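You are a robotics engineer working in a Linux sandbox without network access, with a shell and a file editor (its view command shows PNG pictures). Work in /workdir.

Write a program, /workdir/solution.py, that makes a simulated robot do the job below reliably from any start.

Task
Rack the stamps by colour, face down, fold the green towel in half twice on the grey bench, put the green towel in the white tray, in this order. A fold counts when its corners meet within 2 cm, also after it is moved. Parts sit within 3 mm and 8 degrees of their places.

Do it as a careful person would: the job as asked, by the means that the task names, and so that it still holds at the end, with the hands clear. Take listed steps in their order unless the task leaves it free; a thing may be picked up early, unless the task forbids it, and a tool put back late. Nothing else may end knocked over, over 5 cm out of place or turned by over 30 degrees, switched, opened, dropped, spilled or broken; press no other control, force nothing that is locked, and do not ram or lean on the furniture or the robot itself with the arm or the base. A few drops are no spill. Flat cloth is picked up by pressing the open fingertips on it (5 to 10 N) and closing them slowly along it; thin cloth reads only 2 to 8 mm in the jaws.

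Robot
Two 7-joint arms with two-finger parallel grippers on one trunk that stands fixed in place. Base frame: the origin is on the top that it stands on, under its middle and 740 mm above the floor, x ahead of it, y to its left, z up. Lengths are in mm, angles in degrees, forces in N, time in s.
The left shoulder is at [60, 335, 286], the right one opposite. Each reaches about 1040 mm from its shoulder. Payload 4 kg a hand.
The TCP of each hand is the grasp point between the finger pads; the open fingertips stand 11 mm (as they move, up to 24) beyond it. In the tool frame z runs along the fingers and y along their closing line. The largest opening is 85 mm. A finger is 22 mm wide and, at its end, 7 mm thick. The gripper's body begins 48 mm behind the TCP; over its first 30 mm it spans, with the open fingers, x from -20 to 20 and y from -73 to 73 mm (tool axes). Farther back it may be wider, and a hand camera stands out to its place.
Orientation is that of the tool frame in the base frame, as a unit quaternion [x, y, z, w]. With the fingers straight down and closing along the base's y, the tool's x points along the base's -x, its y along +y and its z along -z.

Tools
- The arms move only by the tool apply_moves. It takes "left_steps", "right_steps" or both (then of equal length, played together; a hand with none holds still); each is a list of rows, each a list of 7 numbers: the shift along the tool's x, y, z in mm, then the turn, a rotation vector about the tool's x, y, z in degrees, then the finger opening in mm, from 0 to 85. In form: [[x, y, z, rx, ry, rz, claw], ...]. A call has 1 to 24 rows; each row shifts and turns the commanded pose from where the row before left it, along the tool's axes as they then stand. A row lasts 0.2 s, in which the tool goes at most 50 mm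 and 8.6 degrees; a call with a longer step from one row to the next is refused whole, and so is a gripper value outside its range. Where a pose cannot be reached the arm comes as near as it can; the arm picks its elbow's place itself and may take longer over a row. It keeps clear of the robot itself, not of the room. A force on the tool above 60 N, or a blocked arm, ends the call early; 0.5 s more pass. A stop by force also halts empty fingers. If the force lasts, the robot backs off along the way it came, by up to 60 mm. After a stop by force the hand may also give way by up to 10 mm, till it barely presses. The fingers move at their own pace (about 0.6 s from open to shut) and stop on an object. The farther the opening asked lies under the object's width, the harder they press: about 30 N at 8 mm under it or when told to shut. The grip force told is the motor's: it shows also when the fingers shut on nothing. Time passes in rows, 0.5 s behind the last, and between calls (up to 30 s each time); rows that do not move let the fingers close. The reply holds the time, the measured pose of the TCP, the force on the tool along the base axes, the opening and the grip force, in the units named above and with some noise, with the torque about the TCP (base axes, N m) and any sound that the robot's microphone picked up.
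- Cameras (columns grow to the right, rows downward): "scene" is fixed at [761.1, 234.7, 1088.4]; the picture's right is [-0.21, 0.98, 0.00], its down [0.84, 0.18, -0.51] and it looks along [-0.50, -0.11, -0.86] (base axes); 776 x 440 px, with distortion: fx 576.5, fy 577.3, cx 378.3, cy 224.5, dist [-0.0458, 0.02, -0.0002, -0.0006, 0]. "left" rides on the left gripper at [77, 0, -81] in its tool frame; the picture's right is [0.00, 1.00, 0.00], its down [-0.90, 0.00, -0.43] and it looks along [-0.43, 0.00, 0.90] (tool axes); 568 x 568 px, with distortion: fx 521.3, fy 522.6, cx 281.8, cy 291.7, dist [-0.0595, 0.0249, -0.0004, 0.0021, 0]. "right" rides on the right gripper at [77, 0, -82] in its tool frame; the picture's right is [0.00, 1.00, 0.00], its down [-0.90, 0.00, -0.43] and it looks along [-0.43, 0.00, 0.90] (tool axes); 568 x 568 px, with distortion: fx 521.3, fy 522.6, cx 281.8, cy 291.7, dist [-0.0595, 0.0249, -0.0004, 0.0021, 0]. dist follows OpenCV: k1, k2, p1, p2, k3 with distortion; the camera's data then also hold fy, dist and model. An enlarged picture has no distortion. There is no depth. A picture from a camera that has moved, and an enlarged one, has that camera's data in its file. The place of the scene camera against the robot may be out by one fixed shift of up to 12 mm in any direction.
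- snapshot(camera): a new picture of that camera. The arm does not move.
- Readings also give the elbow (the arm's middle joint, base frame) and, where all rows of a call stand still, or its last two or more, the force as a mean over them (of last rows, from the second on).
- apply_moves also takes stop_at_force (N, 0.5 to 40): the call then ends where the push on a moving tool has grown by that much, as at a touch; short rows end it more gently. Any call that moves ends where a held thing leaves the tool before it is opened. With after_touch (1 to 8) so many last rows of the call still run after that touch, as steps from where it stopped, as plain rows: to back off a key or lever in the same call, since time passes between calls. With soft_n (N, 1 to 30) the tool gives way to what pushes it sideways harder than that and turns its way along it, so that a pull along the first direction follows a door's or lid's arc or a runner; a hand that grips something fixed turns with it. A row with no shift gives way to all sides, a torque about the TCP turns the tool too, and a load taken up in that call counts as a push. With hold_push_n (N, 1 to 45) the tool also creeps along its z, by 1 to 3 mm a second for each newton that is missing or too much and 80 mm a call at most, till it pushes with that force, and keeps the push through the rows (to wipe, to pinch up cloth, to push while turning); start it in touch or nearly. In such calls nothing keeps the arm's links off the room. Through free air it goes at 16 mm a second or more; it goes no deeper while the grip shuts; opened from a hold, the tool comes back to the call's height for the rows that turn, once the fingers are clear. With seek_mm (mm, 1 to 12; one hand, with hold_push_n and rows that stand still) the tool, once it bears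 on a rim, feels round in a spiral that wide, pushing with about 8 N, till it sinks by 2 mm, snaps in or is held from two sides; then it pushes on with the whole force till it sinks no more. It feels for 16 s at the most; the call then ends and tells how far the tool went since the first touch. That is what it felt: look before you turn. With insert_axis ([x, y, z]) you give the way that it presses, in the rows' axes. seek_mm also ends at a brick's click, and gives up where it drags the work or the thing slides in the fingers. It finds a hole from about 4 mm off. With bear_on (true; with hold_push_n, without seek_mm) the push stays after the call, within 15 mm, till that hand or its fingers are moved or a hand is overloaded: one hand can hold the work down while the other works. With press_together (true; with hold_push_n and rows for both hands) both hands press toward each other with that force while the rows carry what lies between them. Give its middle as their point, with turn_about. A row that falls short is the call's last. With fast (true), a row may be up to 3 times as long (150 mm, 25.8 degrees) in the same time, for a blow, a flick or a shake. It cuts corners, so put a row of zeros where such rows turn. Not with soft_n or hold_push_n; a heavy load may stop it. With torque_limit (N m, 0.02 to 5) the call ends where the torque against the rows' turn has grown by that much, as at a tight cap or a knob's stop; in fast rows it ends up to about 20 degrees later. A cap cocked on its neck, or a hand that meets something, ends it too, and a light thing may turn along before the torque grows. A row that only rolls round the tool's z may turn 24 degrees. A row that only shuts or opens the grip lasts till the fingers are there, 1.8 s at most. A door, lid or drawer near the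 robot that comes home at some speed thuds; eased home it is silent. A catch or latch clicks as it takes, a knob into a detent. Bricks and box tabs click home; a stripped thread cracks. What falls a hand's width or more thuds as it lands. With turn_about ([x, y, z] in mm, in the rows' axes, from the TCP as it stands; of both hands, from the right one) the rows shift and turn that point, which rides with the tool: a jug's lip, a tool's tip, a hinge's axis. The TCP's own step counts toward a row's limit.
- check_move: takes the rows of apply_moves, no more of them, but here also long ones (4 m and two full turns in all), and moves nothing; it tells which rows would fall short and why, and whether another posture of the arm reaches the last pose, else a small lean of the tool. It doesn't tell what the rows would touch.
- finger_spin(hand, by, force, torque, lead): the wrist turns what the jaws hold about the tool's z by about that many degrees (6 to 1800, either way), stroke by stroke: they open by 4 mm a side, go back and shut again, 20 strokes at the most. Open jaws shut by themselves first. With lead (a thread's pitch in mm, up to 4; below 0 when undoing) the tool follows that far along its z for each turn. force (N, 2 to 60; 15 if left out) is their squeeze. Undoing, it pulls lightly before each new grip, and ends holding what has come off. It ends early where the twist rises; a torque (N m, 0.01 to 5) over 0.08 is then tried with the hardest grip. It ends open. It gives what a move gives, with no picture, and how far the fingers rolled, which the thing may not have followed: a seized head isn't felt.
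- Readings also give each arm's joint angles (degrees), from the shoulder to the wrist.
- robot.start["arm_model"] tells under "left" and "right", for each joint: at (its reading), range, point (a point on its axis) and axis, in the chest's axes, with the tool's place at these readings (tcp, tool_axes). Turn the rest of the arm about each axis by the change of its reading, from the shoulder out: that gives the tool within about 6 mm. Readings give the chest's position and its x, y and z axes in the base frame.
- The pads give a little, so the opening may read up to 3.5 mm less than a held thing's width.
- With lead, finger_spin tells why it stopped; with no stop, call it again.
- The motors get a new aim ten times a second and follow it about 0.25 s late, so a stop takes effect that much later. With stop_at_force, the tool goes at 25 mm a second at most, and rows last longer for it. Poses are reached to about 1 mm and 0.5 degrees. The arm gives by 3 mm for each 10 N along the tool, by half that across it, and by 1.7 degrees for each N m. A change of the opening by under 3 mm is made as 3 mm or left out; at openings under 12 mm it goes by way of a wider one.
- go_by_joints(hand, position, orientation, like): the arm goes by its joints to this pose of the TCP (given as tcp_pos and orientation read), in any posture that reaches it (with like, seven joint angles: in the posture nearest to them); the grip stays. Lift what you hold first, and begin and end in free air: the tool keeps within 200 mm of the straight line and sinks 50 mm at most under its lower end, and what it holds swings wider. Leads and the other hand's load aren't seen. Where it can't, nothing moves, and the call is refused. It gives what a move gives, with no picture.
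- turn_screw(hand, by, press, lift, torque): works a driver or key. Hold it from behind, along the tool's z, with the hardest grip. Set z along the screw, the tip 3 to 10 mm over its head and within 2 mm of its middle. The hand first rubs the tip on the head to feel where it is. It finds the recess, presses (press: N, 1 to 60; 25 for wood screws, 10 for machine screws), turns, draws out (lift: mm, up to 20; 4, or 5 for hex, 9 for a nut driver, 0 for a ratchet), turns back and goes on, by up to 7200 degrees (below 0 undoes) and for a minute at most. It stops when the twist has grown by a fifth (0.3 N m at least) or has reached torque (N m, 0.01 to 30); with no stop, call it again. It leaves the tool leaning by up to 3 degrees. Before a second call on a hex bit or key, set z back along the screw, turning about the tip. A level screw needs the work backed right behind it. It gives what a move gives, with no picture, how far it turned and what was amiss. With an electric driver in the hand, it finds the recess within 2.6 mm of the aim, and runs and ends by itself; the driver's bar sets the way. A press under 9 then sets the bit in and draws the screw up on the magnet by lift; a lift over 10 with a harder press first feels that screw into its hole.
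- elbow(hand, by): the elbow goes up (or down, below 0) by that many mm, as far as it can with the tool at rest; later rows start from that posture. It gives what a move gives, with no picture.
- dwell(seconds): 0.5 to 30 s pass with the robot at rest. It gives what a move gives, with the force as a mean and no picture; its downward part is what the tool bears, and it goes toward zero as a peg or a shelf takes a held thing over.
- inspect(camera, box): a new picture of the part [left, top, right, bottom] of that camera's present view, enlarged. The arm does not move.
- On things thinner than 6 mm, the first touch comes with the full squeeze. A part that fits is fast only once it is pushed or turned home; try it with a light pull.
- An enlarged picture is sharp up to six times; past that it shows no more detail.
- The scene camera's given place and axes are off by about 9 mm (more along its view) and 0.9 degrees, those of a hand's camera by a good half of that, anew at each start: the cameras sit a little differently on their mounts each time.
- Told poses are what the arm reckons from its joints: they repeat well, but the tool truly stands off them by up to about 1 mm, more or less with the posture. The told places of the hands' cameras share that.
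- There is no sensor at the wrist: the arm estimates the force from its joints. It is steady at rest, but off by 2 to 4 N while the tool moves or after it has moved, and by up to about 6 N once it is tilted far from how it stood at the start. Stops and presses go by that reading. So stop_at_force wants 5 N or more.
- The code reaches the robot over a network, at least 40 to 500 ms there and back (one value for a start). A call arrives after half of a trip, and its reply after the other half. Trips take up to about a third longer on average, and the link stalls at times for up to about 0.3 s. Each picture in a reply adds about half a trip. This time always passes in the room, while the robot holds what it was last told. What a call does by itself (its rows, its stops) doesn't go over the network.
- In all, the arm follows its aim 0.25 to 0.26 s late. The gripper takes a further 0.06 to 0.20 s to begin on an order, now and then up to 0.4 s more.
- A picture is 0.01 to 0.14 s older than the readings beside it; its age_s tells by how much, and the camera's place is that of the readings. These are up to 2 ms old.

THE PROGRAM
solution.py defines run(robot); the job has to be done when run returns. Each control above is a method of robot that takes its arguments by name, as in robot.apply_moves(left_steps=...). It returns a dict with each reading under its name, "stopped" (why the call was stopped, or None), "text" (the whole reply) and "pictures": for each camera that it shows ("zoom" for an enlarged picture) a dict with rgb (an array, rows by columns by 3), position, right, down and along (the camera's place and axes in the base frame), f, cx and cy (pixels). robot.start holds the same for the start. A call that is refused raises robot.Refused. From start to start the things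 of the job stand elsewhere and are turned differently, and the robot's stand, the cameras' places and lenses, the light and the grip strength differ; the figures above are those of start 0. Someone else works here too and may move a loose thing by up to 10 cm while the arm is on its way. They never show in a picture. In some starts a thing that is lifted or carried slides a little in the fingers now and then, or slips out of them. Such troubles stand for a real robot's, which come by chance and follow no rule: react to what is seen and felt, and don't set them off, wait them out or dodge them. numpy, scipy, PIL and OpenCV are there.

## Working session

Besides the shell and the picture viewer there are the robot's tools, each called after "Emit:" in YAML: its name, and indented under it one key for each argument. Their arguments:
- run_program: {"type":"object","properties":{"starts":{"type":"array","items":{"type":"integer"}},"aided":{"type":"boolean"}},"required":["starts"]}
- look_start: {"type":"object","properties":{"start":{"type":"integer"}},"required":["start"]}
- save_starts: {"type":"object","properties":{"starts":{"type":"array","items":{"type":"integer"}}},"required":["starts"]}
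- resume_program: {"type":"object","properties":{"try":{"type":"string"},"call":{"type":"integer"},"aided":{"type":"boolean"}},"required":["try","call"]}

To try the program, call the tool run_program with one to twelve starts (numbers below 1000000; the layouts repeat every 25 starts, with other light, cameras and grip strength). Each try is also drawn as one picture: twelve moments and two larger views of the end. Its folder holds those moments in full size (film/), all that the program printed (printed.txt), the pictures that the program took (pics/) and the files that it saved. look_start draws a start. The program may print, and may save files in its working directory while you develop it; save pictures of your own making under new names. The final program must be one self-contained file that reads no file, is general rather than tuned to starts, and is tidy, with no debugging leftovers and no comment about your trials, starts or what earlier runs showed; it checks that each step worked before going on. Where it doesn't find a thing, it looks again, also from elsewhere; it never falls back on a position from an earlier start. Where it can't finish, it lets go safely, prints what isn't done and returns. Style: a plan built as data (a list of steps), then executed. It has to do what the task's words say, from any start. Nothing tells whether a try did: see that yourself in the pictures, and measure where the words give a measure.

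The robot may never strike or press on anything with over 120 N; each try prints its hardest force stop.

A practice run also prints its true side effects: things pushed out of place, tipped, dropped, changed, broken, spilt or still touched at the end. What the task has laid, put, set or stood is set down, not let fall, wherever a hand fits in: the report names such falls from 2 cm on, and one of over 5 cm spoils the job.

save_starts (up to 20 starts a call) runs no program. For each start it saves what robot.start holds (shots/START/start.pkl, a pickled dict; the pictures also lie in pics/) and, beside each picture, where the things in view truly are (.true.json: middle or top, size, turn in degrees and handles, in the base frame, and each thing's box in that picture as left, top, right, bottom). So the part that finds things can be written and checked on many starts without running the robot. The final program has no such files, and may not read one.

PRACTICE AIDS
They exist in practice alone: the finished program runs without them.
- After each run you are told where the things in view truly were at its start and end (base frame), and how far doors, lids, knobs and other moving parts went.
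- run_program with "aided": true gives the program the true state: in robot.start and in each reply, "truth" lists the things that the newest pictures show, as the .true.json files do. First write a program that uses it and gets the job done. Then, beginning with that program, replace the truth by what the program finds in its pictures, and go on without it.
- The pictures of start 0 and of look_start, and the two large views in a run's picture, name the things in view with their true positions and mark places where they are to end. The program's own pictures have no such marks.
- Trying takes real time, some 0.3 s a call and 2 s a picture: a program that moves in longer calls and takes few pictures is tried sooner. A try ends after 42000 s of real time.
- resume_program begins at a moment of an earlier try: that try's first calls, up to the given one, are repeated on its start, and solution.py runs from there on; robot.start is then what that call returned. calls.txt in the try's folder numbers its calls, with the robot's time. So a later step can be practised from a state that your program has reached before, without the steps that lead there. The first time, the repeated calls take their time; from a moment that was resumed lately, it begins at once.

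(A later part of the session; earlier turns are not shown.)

```bash
cd /workdir && ls && wc -l src/*
```

```text
__pycache__
_state.py
cache
cyc.py
dbg.py
drag.py
drag2.py
e.py
e1.py
e10.py
e2.py
e3.py
e4.py
e5.py
e6.py
e7.py
e8.py
e9.py
ed.py
exp.py
exp2.py
explib.py
explib2.py
final.py
first.py
hems.py
k1.py
k2.py
k3.py
keep.py
kin.py
kites.py
late.sh
layers.py
lc.sh
lg.sh
load.py
lv.sh
mk.sh
mont.py
once.py
pics
pics.py
pics2.py
pinches.py
raw.py
resume.py
runs
shots
show.sh
sl.sh
slips.py
solution.py
spr.py
src
src_good1
src_good10
src_good11
src_good2
src_good3
src_good4
src_good5
src_good6
src_good7
src_good8
src_good9
src_old1
src_old2
src_old3
src_old4
start0
t1.py
t_a.py
t_aim.py
t_bl.py
t_chi.py
t_corner.py
t_cov.py
t_cov2.py
t_die.py
t_die2.py
t_dump.py
t_err.py
t_f2.py
t_face.py
t_first.py
t_fl.py
t_heaps.py
t_hh.py
t_hh2.py
t_ins.py
t_line.py
t_ov.py
t_rel.py
t_scene.py
t_skew.py
t_slid.py
t_sq.py
t_st.py
t_tips.py
t_top.py
t_top2.py
t_top3.py
t_tr.py
t_tr2.py
t_trail.py
tails.py
tri.py
up4.py
view
x1.py
x2.py
zooms.py
   60 src/00_head.py
  302 src/05_motion.py
   96 src/10_vision.py
  150 src/20_stampvision.py
  328 src/30_stamps.py
  134 src/40_towelvision.py
  622 src/50_towel.py
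   58 src/90_plan.py
 1750 total
```

```bash
cd /workdir && cat src/50_towel.py
```

```text
# ---------------------------------------------------------------- folding the towel

PINCH_OPENING, PINCH_FORCE, PINCH_DEPTH = 46.0, 9.5, 26.0
CLOTH_RELEASE = 36.0
OVERHANG, DEEP_OVERHANG, CORNER_INSET = 15.0, 20.0, 15.0
DIAGONAL = float(np.hypot(TOWEL_WIDTH, TOWEL_LENGTH))
LANE, FOLDED_LANE = 70.0, 30.0
LOOKOUTS = [(300, 150, 0), (300, -100, 0), (180, 150, 0), (330, 300, 0), (300, -250, 0)]

# Where held corners are aimed, from the lying ones. The first fold allows for the slip of its layers in the second.
LAYING_OFFSETS = {1: {"left": (-5, 2.5, 0), "right": (-1, 2.5, 0)}, 2: {"left": (-2.5, 0, 0), "right": (-2.5, 0, 0)}}


def pinching(place, height, rotation):
    """The pose with the opened fingertips at a height over a place."""
    return Pose(at_height(place, height) - rotation.apply(UP * tip_reach(PINCH_OPENING)), rotation)


class TowelWork:
    """Spreads the towel, folds it twice and lays it in the tray.

    Edges that have to meet are slid over the bench's front edge and taken by their faces, which leaves them flat."""

    def __init__(self, arms):
        self.arms = arms
        self.edge = None
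        self.place = None
        self.rim = []
        self.spent = []
        self.holder = None
        self.limp = None
        self.kept = None
        self.twist = {}
        self.front = {}
        self.ends = {}
        self.size = np.array([TOWEL_WIDTH, TOWEL_LENGTH])
        self.layers = 1
        self.spreads = []
        self.smooth = False
        self.rolled = False

    def find_edge(self):
        edges = [find_front_edge(self.arms.look_down("left", (BENCH_HIGH[0] - 45, y, 0), 330)) for y in (-60, 40)]
        if np.ptp(edges) > 4:
            raise Trouble("the bench's front edge is not clearly to be seen")
        self.edge = np.mean(edges)
        log("edge", edges)

    def outline(self, hand):
        return Shape([self.arms.look(hand)], self.arms.grey[hand])

    def survey(self, hand, distance=400, level=CLOTH_LEVEL):
        """The towel's whole outline, from as many places as it takes."""
        arms, views = self.arms, []
        if self.place is None:
            scene = arms.look("scene")
            shape = Shape([scene], bench_grey(scene))
            self.place = shape.points.mean(0) if shape.area > 3000 else LOOKOUTS[0]
        low, high = (180, -250, 0), (400, 330 + 200 * SIDE[hand], 0)
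        place = np.clip(self.place, low, high)
        for elsewhere in LOOKOUTS:
            views.append(arms.look_down(hand, place, distance))
            shape = Shape(views, arms.grey[hand], level)
            if shape.area < 3000:
                place = np.clip(elsewhere, low, high)
                continue
            self.place, before = shape.points.mean(0), place
            if len(shape.cut) > 20:
                place = np.clip(0.6 * shape.cut[len(shape.cut) // 2] + 0.4 * self.place, low, high)
            if length(place - before) < 25 or len(views) > 2:
                return shape
        self.place = None
        raise Trouble("the towel is not to be seen")

    def holds(self, hand):
        return self.arms.grip[hand] == 0 and self.arms.opening(hand) >= 1.0

    def check_hold(self, *hands):
        log("hold", [self.arms.opening(hand) for hand in hands])
        for hand in hands:
            if not self.holds(hand):
                raise Trouble(f"the {hand} hand has no hold of the towel")

    def plan_pinch(self, hand, tip, other=None):
        """How well and with what turn a hand can close across a tip, with its camera on the cloth's side."""
        posts, choices = fixed_posts(hand) + self.arms.posts + self.rim, []
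        other = other or self.arms.pose(other_than(hand))
        for skew, pitch in itertools.product((0, -25, 25, -45, 45), (0, -10, 10, -20, 20)):
            yaw = heading(tip.inward) + 180 + skew
            poses = [pinching(tip.place + PINCH_DEPTH * tip.inward, z, attitude(yaw, pitch)) for z in (0, 55, 110)]
            room = min(min(ease(hand, pose), clearance(pose, PINCH_OPENING, posts) / 3, hand_gap(pose, other) / 2, 8)
                       for pose in poses)
            beyond = max(0, poses[0].position[0] + 22 * abs(towards(yaw)[1]) - self.edge)
            choices.append((room - beyond - abs(skew) / 15 - abs(pitch) / 5, yaw, pitch))
        return max(choices)

    def pinch(self, hand, tip):
        """Presses the open fingertips on a tip of the towel and closes them; where no fold rises, it takes more.

        Tells whether the tip was a crisp corner, which lies out square and rises at once."""
        arms, self.twist[hand] = self.arms, 0
        for more in (0, 4, 8, 12):
            _, yaw, pitch = self.plan_pinch(hand, tip)
            rotation, above = attitude(yaw, pitch), 10 + abs(pitch) / 5
            arms.travel(hand, pinching(tip.place + PINCH_DEPTH * tip.inward, 130, rotation), PINCH_OPENING + 20)
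            seen = [other for other in self.outline(hand).tips() if length(other.place - tip.place) < 35]
            if not seen:
                raise Trouble("the towel's tip is no longer where it was")
            tip = min(seen, key=lambda other: length(other.place - tip.place) + other.angle / 4)
            log("pinch", hand, tip.place, heading(tip.inward), tip.angle, yaw, pitch, towel())
            spot, opening = tip.place + (PINCH_DEPTH + more) * tip.inward, PINCH_OPENING + 2 * more
            descent = [pinching(spot, height, rotation) for height in (75, 30, above)]
            if min(hand_gap(pose, arms.pose(other_than(hand))) for pose in descent) < 2:
                raise Trouble("the other hand leaves no room at the towel's tip")
            arms.move({hand: descent}, 25, {hand: opening})
            arms.pause()
            ramp = np.r_[[opening] * 6, np.arange(opening - 4, 12, -4), 0]
            arms.follow({hand: [Pose(arms.pose(hand).position, rotation)] * len(ramp)}, {hand: ramp},
                        hold_push_n=PINCH_FORCE + float(np.clip(arms.force(hand)[2], -3, 3)))
            log("  shut", arms.force(hand), arms.tips(hand) - spot, arms.opening(hand))
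            arms.push({hand: arms.shifted(hand, 30 * UP)}, 15)
            if self.holds(hand) and not arms.reading["stopped"]:
                self.kept = None if self.kept == hand else self.kept
                return not more and 89.5 < tip.angle < 100
            self.release([hand])
        raise Trouble("the fingers raise no fold in the towel")

    def release(self, hands, away=0.0, opening=CLOTH_RELEASE, rise=12):
        """Opens the fingers, draws them away from the cloth while it sinks off them, and rises clear of it."""
        arms = self.arms
        arms.set_grip({hand: opening for hand in hands})
        arms.move({hand: arms.shifted(hand, away + rise * UP) for hand in hands}, 8)
        arms.move({hand: arms.shifted(hand, 110 * UP) for hand in hands}, 25)

    def yaw(self, hand):
        """The yaw in which a hand closes along x. Without twist, its camera is on the other hand's side."""
        return 90 * SIDE[hand] + self.twist[hand]

    def lean(self, hand):
        """With their cameras twisted outwards the hands can work close together, if their wrists lean apart."""
        return 8 * SIDE[hand] if self.twist[hand] == -180 else 0

    def carry(self, span, stations, step=20):
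        """Moves both hands, span apart, through stations.

        Each gives their middle, the turn of their line, and either one lean ahead or the leans of each hand."""
        def pose(hand, middle, turn, *leans):
            lean = leans[HANDS.index(hand)] if len(leans) > 1 else (leans[0], self.lean(hand))
            return tips_at(np.array(middle) + SIDE[hand] * span / 2 * towards(90 + turn),
                           self.yaw(hand) + turn, lean)

        self.arms.move({hand: [pose(hand, *station) for station in stations] for hand in HANDS}, step)
        self.check_hold(*HANDS)

    def lane(self):
        return LANE if self.layers == 1 else FOLDED_LANE

    def sweep(self, stations, step=20, more=0):
        """Carries the towel along its lane. Stations tell how far beyond the bench's edge, how high, and the lean.

        They shrink for the folded towel, which hangs shorter."""
        scale = 1 if self.layers == 1 else TOWEL_WIDTH / TOWEL_LENGTH
        self.carry(self.span() + more,
                   [((self.edge + scale * out, self.lane(), scale * z), 0, lean) for out, z, lean in stations], step)

    def span(self):
        return length((self.arms.tips("left") - self.arms.tips("right"))[:2])

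    def middle(self, hands=HANDS):
        return np.mean([self.arms.tips(hand) for hand in hands], 0)

    def stretch(self, span, hands):
        """Draws the hands apart to a span, or till the cloth between them is taut."""
        arms, more = self.arms, span - self.span()
        line = unit((arms.tips("left") - arms.tips("right")) * (1, 1, 0))
        if more > 0:
            arms.push({hand: arms.shifted(hand, SIDE[hand] * more / len(hands) * line) for hand in hands}, 4,
                      stop_at_force=7)
        log("stretched", round(span - more), self.span(), arms.force("left"), arms.force("right"))
        self.check_hold(*HANDS)

    def keep(self, hand):
        """Leaves the towel to one hand: the other lets go and makes room."""
        other, self.holder = other_than(hand), hand
        if self.holds(other):
            self.release([other])
        self.arms.rest(other)

    def keep_corner(self):
        """Prepares to start afresh from a corner that is still held, the limp one if may be, but once only."""
        fresh = [hand for hand in HANDS if self.holds(hand) and hand != self.kept]
        if not fresh:
            return self.let_go()
        self.kept = self.limp if self.limp in fresh else fresh[0]
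        log("keep", self.kept, self.limp, fresh)
        self.keep(self.kept)

    def take_corner(self):
        """A hand takes a flat, square corner on its side; one that has not served before goes first."""
        self.layers, self.limp, self.rolled = 1, None, False
        if self.holder and self.holds(self.holder):
            return
        hand = "left" if self.place is not None and self.place[1] > 330 else "right"
        self.arms.rest(other_than(hand))
        shape = self.survey(hand)

        def merit(tip):
            awkward = 8 * max(0, 5 - self.plan_pinch(hand, tip)[0]) + max(0, 110 - tip.place[0]) / 2
            spent = 40 * sum(length(tip.place[:2] - place[:2]) < 60 for place in self.spent[-3:])
            log("  tip", tip.place, round(shape.flaws(tip.place)), round(awkward), spent)
            return SIDE[hand] * tip.place[1] / 8 - shape.flaws(tip.place) - awkward - spent

        tip = max(shape.tips(), key=merit, default=None)
        if tip is None:
            raise Trouble("no corner of the towel is to be seen")
        self.spent.append(tip.place)
        self.pinch(hand, tip)
        self.holder = hand

    def hang(self, hand, yaw):
        """Lifts the towel with one hand till it hangs free over the bench."""
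        position, rotation = self.arms.pose(hand)
        top = np.array([self.edge - 80, 90 - 60 * SIDE[hand], DIAGONAL + 5])
        halfway = Pose(np.array([self.edge - 125, (position[1] + top[1]) / 2, max(position[2], 220)]), rotation)
        self.arms.move({hand: [roomy(hand, halfway), tips_at(top, yaw, (0, 22 * SIDE[hand]))]}, 30)
        return top

    def trail(self, hand):
        """Hangs the towel from a hand and trails it along the bench; gives the tip that comes last.

        It is drawn in over the bench's edge, which wipes that tip out flat, unless a thick bunch may slip out there."""
        arms, side, x, out = self.arms, SIDE[hand], self.edge - 145, self.edge + 40
        self.place = np.array([x, 85 + 120 * side, 0])
        _, y, top = self.hang(hand, 180 * side + self.twist[hand])
        self.check_hold(hand)
        way = [((out, y, top), 180, -15, 22), ((out, y, top - 130), 180, -10, 20)] if arms.opening(hand) < 4.5 else []
        way += [((140, y, 340), 180, 35, 5), ((180, y + 140 * side, 290), 135, 35, 0),
                ((x, 85 + 360 * side, 130), 90, 18, -8)]
        arms.move({hand: [tips_at(place, yaw * side + self.twist[hand], (ahead, outward * side))
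                          for place, yaw, ahead, outward in way]}, 25)
        other, held = other_than(hand), arms.tips(hand)
        shape = Shape([arms.look_down(other, (x + 20, 85 + 50 * side, 0), 400)], arms.grey[other])
        tips = [tip for tip in shape.tips() if tip.inward @ unit(held - tip.place) > 0]
        tail = max(tips, key=lambda tip: length(tip.place - held) - tip.angle / 2, default=None)
        if tail is None:
            raise Trouble("the towel does not trail out")
        log("kite", tail.place, length(tail.place - held), tail.angle, shape.flaws(tail.place), towel())
        return tail

    def take_diagonal(self):
        """The free hand takes the trailing corner. If that is not the opposite one, it trails the towel in its turn."""
        for _ in range(5):
            hand, other = self.holder, other_than(self.holder)
            tail = self.trail(hand)
            self.pinch(other, tail)
            if length(tail.place - self.arms.tips(hand)) > TOWEL_LENGTH - 7:
                return
            self.keep(other)
        raise Trouble("the towel does not hang open")

    def next_corner(self, shape, hand):
        """Of the towel laid down from its diagonal, the free corner that comes first along the hem from a hand."""
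        held = self.arms.tips(hand)
        tips = [tip for tip in shape.tips() if tip.place[0] > held[0] + 60 and length(tip.place - held) > 120]
        if not tips:
            raise Trouble("no free corner of the towel is to be seen")
        return max(tips, key=lambda tip: SIDE[hand] * heading(tip.place - held) - tip.angle / 4)

    def lean_away(self, hand, tip):
        """Leans a hand about its fingertips, so that it leaves the other one room at a tip.

        The right one leans less to its side, where its elbow would swing to the wall."""
        def leaning(lean):
            return tips_at(self.arms.tips(hand), self.yaw(hand), lean)

        def merit(lean):
            room = min(ease(hand, leaning(lean)), clearance(leaning(lean), 0, fixed_posts(hand) + self.arms.posts), 3)
            return 3 * room + self.plan_pinch(other_than(hand), tip, leaning(lean))[0]

        leans = {"left": [(25, 20), (25, 10), (35, 25), (25, 0)], "right": [(38, -10), (45, -15), (38, 0), (25, 0)]}
        log("  lean", [round(merit(lean)) for lean in leans[hand]])
        self.arms.move({hand: leaning(max(leans[hand], key=merit))})

    def take_short_side(self):
        """Lays the towel down from its diagonal. The hand farther from the upper layer's free corner changes to it."""
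        arms, taut = self.arms, DIAGONAL - 2 * PINCH_DEPTH
        self.carry(min(self.span(), taut) - 10, [((300, 0, 200), 0, 25), ((260, 30, 290), 0, 40)], 30)
        self.stretch(taut, HANDS)
< truncated lines 289-360 >
...     place = (x, y, z) - behind * towards(turn) + SIDE[hand] * (length(line) / 2 - 25) * towards(turn + 90)
            return tips_at(place, self.yaw(hand) + turn, (tilt, lean + self.lean(hand)), opening)

        for tilt in (0, 10, 20):
            if min(ease("left", on("left", part, z)) for part in (0, 0.5, 1) for z in (0, 100)) > 2:
                break
        for hand in reversed(HANDS):
            if arms.miss(hand, on(hand, 0, 90)) > 30:
                above = on(hand, 0, 110)
                arms.travel(hand, Pose(above.position + 50 * SIDE[hand] * LEFT, above.rotation), opening)
        level = 1 + CLOTH_LEVEL * self.layers
        arms.move({hand: [on(hand, 0, z) for z in (40, level + 8, level)] for hand in HANDS})
        offset = float(np.clip(max(arms.force(hand)[2] for hand in HANDS), 0, 3))
        rows = 3 + int(max(length(on(hand, 1, 0).position - on(hand, 0, 0).position) for hand in HANDS) / 10)
        parts = np.r_[[0] * 4, np.linspace(0, 1, min(rows, 19)), 1]
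        log("  press", [(arms.tips(hand)[2].round(1), arms.force(hand)[2]) for hand in HANDS])
        arms.follow({hand: [on(hand, part, level) for part in parts] for hand in HANDS}, hold_push_n=7 + offset)
        log("  pressed", [(arms.tips(hand)[2].round(1), arms.force(hand)[2]) for hand in HANDS])
        lifted = {hand: on(hand, 1, 100) for hand in HANDS}
        if arms.push(lifted, 25):
            arms.move(lifted, 25)

    def slide_out(self, overhang):
        """Slides the towel's front side just over the bench's edge; tells along y where to take its corners.

        Few layers droop soon, and then look shorter from above."""
        corners, y, least = self.front, self.lane(), min(overhang, 10 + 5 * self.layers) - 7
        half = length(corners["left"] - corners["right"]) / 2
        for _ in range(4):
            self.slide(corners, [(self.edge + overhang, y, 0)], 27 + overhang)
            corners = {hand: self.outline(hand).front_corner(SIDE[hand], (self.edge, y + SIDE[hand] * half))
                       for hand in HANDS}
            y = (corners["left"][1] + corners["right"][1]) / 2
            log("slid", corners, towel())
            if all(least < corner[0] - self.edge < overhang + 7 for corner in corners.values()):
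                return {hand: corners[hand][1] - CORNER_INSET * SIDE[hand] for hand in HANDS}
        raise Trouble("the towel did not slide to the bench's edge")

    def take_faces(self, places, overhang=OVERHANG, leans=None):
        """Takes the cloth that sticks out over the bench's edge by its faces; the lower finger sweeps it up."""
        arms, tilt, more = self.arms, 50, overhang - OVERHANG
        wide, clear = 48 + 1.3 * more, 28 + more
        across = np.array([-np.cos(np.radians(tilt)), 0, np.sin(np.radians(tilt))])

        def lower_tip_at(hand, out, z, opening):
            lean = leans[HANDS.index(hand)] if leans else self.lean(hand)
            place = (self.edge + out + 11 * np.sin(np.radians(abs(lean))), places[hand], z)
            return tips_at(place + across * opening / 2, self.yaw(hand), (tilt - max(z - 3, 0) / 4, lean), opening)

        def go(step, *stations):
            arms.move({hand: [lower_tip_at(hand, *station) for station in stations] for hand in HANDS}, step,
                      dict.fromkeys(HANDS, [station[2] for station in stations]))

        go(35, (clear, 60, wide), (clear, -8 - more, wide), (more / 2, -24 - more, wide))
        go(20, (more, -15 - more / 3, wide), (4, -7, wide), (0, -4, 48), (0, 0, 48), (0, 2, 30), (0, 3, 12),
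           (0, 3, 0), (0, 3, 0))
        arms.pause()
        log("face", [(arms.force(hand), arms.opening(hand)) for hand in HANDS])
        if not all(self.holds(hand) and arms.opening(hand) < 11 for hand in HANDS):
            go(15, (0, 3, 12), (0, 2, 30), (0, 0, 48), (clear, -4, wide), (clear, 60, wide))
            raise Trouble("the fingers missed the towel's edge, or rolled it up")

    def flat_side(self, shape):
        """The right and the left corner of the short side that faces the bench's edge."""
        def misfit(pair):
            right, left = (tip.place for tip in pair)
            lack, angles = TOWEL_WIDTH - length(left - right), [shape.around(tip.place, 50)[0] for tip in pair]
            return max(lack / 35, -lack / 20, abs(heading(left - right) - 90) / 35,
                       shape.crookedness(right, left) / 29, np.abs(np.subtract(angles, 95)).max() / 40)

        facing = [tip for tip in shape.tips() if tip.inward @ AHEAD < 0]
        pair = min(itertools.permutations(facing, 2), key=misfit, default=None)
        log("hem", pair and [misfit(pair), pair[0].place, pair[1].place, shape.crookedness(pair[0].place, pair[1].place), [shape.around(t.place, 50)[0] for t in pair]], towel())
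        if pair is None or misfit(pair) > 1:
            raise Trouble("the towel does not lie flat")
        return [shape.corner(-tip.inward, tip.place) for tip in pair]

    def find_side(self):
        """Notes the corners of the short side that faces the bench's edge, and whether that side lies smooth."""
        self.arms.rest("left")
        shape = self.survey("right", 430)
        right, left = self.flat_side(shape)
        ahead = np.cross(unit(left - right), UP)
        self.smooth = (not self.rolled and abs(length(left - right) - TOWEL_WIDTH) < 18
                       and shape.crookedness(right, left) < 17
                       and self.lies_out(shape, right, ahead) and self.lies_out(shape, left, ahead))
        self.twist = dict.fromkeys(HANDS, 0 if self.smooth else -180)
        self.front = {"left": shape.on_hem(left, ahead), "right": shape.on_hem(right, ahead)}

    def find_hem(self):
        """Finds the flat side. Where it may hang over the bench's edge unseen, the towel is slid back first."""
        self.layers = 1
        for _ in range(3):
            self.find_side()
            if max(corner[0] for corner in self.front.values()) < self.edge - 2:
                break
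            self.slide(self.front, [(self.edge - 55, LANE, 0)], 42)
        else:
            raise Trouble("the towel hangs over the bench's edge")
        if self.spreads[-1] >= (6 if self.smooth else 4):
            raise Trouble("the towel does not come smooth")

    def take_hem(self):
        """Hangs the towel from the side that faces the bench's edge. A pull along it opens rolled corners."""
        self.take_faces(self.slide_out(OVERHANG if self.smooth else OVERHANG + 3))
        self.smooth &= max(map(self.arms.opening, HANDS)) < 3
        self.sweep([(-20, 80, 30)], 30, 3)
        if self.smooth:
            self.size = np.array([1, TOWEL_LENGTH / TOWEL_WIDTH]) * length(self.front["left"] - self.front["right"])
        else:
            self.stretch(TOWEL_WIDTH - 15, HANDS)
        self.sweep([(-100, 240, 20)], 30)

    def find_ends(self):
        """Brings the held side half way over the lying one and notes its corners; tells whether they lie out flat."""
        self.sweep([(-275, 165, 25), (-175, 95, 0)])
        shapes = {hand: self.outline(hand) for hand in HANDS}
        self.ends = {hand: shapes[hand].corner(AHEAD + SIDE[hand] * LEFT, self.arms.tips(hand) + 80 * AHEAD)
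                     for hand in HANDS}
        ahead = np.cross(unit(self.ends["left"] - self.ends["right"]), UP)
        log("ends", self.ends, length(self.ends["left"] - self.ends["right"]), towel())
        return all(self.lies_out(shapes[hand], end, ahead) for hand, end in self.ends.items())

    def check_ends(self, width, skew):
        hem = self.ends["left"] - self.ends["right"]
        if abs(length(hem) - width) > 11 or abs(heading(hem) - 90) > skew:
            raise Trouble("the towel does not lie down straight")

    def lay_half(self):
        """Lays the lower half of the hanging towel down, and makes sure that it lies straight."""
        self.draw_in(245)
        self.rolled = self.smooth and not self.find_ends()
        if self.rolled or not self.smooth:
            raise Trouble("a corner of the towel is rolled up")
        self.check_ends(self.size[0], 7)

    def lay_over(self):
        """Brings the held side onto the other on a shallow slope, which keeps it drawn, and slips the fingers out."""
        left, right = (self.ends[hand] + LAYING_OFFSETS[self.layers][hand] for hand in HANDS)
        middle, ahead, turn = (left + right) / 2, np.cross(unit(left - right), UP), heading(left - right) - 90
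        slope = ((40, 65, 20), (12, 30, 38), (0, 16, 45))
        self.carry(self.span(), [(middle - (OVERHANG + short) * ahead + z * UP, turn, lean)
                                 for short, z, lean in slope], 15)
        self.place = middle - 75 * ahead
        self.release(HANDS, 35 * AHEAD, 14, 0)
        log("laid", peek(self.arms, 200, (270, 70, 0)))

    def check_fold(self, crease, size):
        """Makes sure of a fold whose crease faces a direction, and notes the front corners."""
        self.arms.rest("left")
        shape = self.survey("right", 150 + size[0])
        log("fold", towel())
        if not shape.is_folded(crease, size):
            raise Trouble("the towel's corners do not meet")
        self.front = {hand: shape.corner(AHEAD + SIDE[hand] * LEFT) for hand in HANDS}
        self.layers = round(self.size.prod() / size.prod())

    def turn_round(self):
        """Slides the folded towel through a quarter turn, so that one end faces the bench's edge."""
        back = np.cross(UP, unit(self.ends["left"] - self.ends["right"])) * self.size[1] / 4
        x, y, _ = self.place = np.array([self.edge - 8 - self.size[0] / 2, FOLDED_LANE, 0])
        self.slide({hand: self.ends[hand] + back for hand in HANDS}, [(x - 10, LANE, 45), (x, y, 90)], 0, -8)
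        self.arms.rest("right")

    def check_first_fold(self):
        self.check_fold(-LEFT, self.size / (1, 2))

    def fold_twice(self):
        """Hangs the folded towel from its front end and folds it as before, so that its open side faces the edge."""
        self.twist = dict.fromkeys(HANDS, -180)
        self.take_faces(self.slide_out(OVERHANG))
        self.sweep([(-20, 80, 30), (-100, 240, 20)], 30, 2)
        self.draw_in(245)
        log("drawn", "PEEK" in globals() and peek(self.arms, 200, (330, 30, 60)))
        self.find_ends()
        self.check_ends(self.size[1] / 2 - 3, 12)
        self.lay_over()

    def check_second_fold(self):
        self.check_fold(-AHEAD, self.size[::-1] / 2)

    def locate_tray(self):
        """Glare can hide a part of the rim, so the tray has to be seen twice in about the same place."""
        guess = find_tray(self.arms.look("scene"))
        sightings = [guess[0]] if guess else []
        for place in sightings + [(x, y, 0) for y in (530, 440, 620) for x in (170, 330, 250)]:
            tray = find_tray(self.arms.look_down("left", np.maximum(place, 170 * AHEAD), 470))
            log("tray", guess, tray)
            if tray and any(length(tray[0] - earlier) < 50 for earlier in sightings):
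                self.rim = rim_posts(*tray)
                return tray
            if tray:
                sightings.append(tray[0])
        raise Trouble("the tray is not to be seen")

    def put_in_tray(self):
        """Takes the folded towel by its open side, with all corners in one hand, and hangs it down into the tray."""
        arms, leans = self.arms, (0, -30)
        places = self.slide_out(DEEP_OVERHANG)
        arms.move({hand: arms.shifted(hand, (0, 100 * SIDE[hand], 30)) for hand in HANDS})
        waiting = arms.pose("left")
        tray, turn = self.locate_tray()
        arms.travel("left", waiting, 48)
        self.take_faces({"left": places["left"], "right": places["right"] + 15}, DEEP_OVERHANG, leans)
        log("gripped", "PEEK" in globals() and peek(arms, 130, at_height(self.middle(), 0) - (60, 0, 0)))
        hanging, along = self.size[0] / 2 - DEEP_OVERHANG, towards(turn)

        def arc(foot, turn):
            """From hanging over a place to lying on from it, always drawn a little."""
            way = [(0, hanging + 55)] + [(hanging * towards(angle)[1] + angle / 3, hanging * towards(angle)[0])
                                         for angle in (0, 25, 50, 75, 82)]
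            return [(foot + ahead * towards(turn) + z * UP, turn, *zip((35, 23), leans)) for ahead, z in way]

        up = arc(at_height(self.middle(), 0) - (hanging + 20) * AHEAD, 0)[::-1]
        down = arc(at_height(tray, TRAY_FLOOR) - (self.size[0] / 2 - 48) * along, turn)
        past_shoulder = (at_height(SHOULDER["left"] + 205 * AHEAD, down[0][0][2]), *down[0][1:])
        span = self.span() + 1
        for stations in (up, [past_shoulder, down[0]], down[1:4], down[4:]):
            self.carry(span, stations)
            log("way", arms.opening("left"), arms.opening("right"), "PEEK" in globals() and peek(arms, 170, at_height(self.middle(), 60)))
        self.release(HANDS, (DEEP_OVERHANG + 10) * along, 20, 0)
        self.place = tray
        arms.move({"right": arms.shifted("right", (0, -400, 30))})
        arms.rest("right")

    def check_tray(self):
        """Makes sure that the towel lies inside the tray, still folded, and takes the hand away."""
        tray, turn = self.locate_tray()
        shape = self.survey("left", 350, TRAY_FLOOR + 2 * CLOTH_LEVEL)
        if (np.abs((shape.points - tray) @ np.c_[towards(turn), towards(turn + 90)]) > TRAY_SIZE / 2).any():
            raise Trouble("the towel does not lie inside the tray")
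        log("fold", towel())
        if not shape.is_folded(-towards(turn), self.size[::-1] / 2):
            raise Trouble("the towel's corners no longer meet")
        self.arms.travel("left", tips_at((self.edge, 270, 250), 135))

    def let_go(self):
        """Lays down on the bench whatever the hands hold of the towel, and takes them away.

        An unfolded towel that is up in the air may hang beyond the bench's edge, so it is first lifted clear."""
        arms = self.arms
        holding = [hand for hand in HANDS if self.holds(hand)]
        for hand in HANDS:
            if hand not in holding:
                arms.rest(hand)
        if not holding:
            return
        middle = self.middle(holding)
        if self.layers == 1 and middle[2] > 50:
            hand = max(holding, key=arms.opening)
            self.keep(hand)
            self.hang(hand, self.yaw(hand))
            holding, self.place = [hand], np.array([self.edge - 150, LANE, 0])
            way = {hand: [tips_at(self.place + (0, y, z), self.yaw(hand), (10, 0)) for y, z in ((0, 200), (-130, 20))]}
        else:
            goal = np.clip(middle, (250, -100, 20), (self.edge - 100, 250, 20))
            way = {hand: [arms.shifted(hand, at_height(goal, z) - middle) for z in (max(middle[2], 20), 20)]
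                   for hand in holding}
        arms.push(way, 25)
        self.spent += [arms.tips(hand) for hand in holding]
        self.release(holding)
        for hand in holding:
            arms.rest(hand)
```

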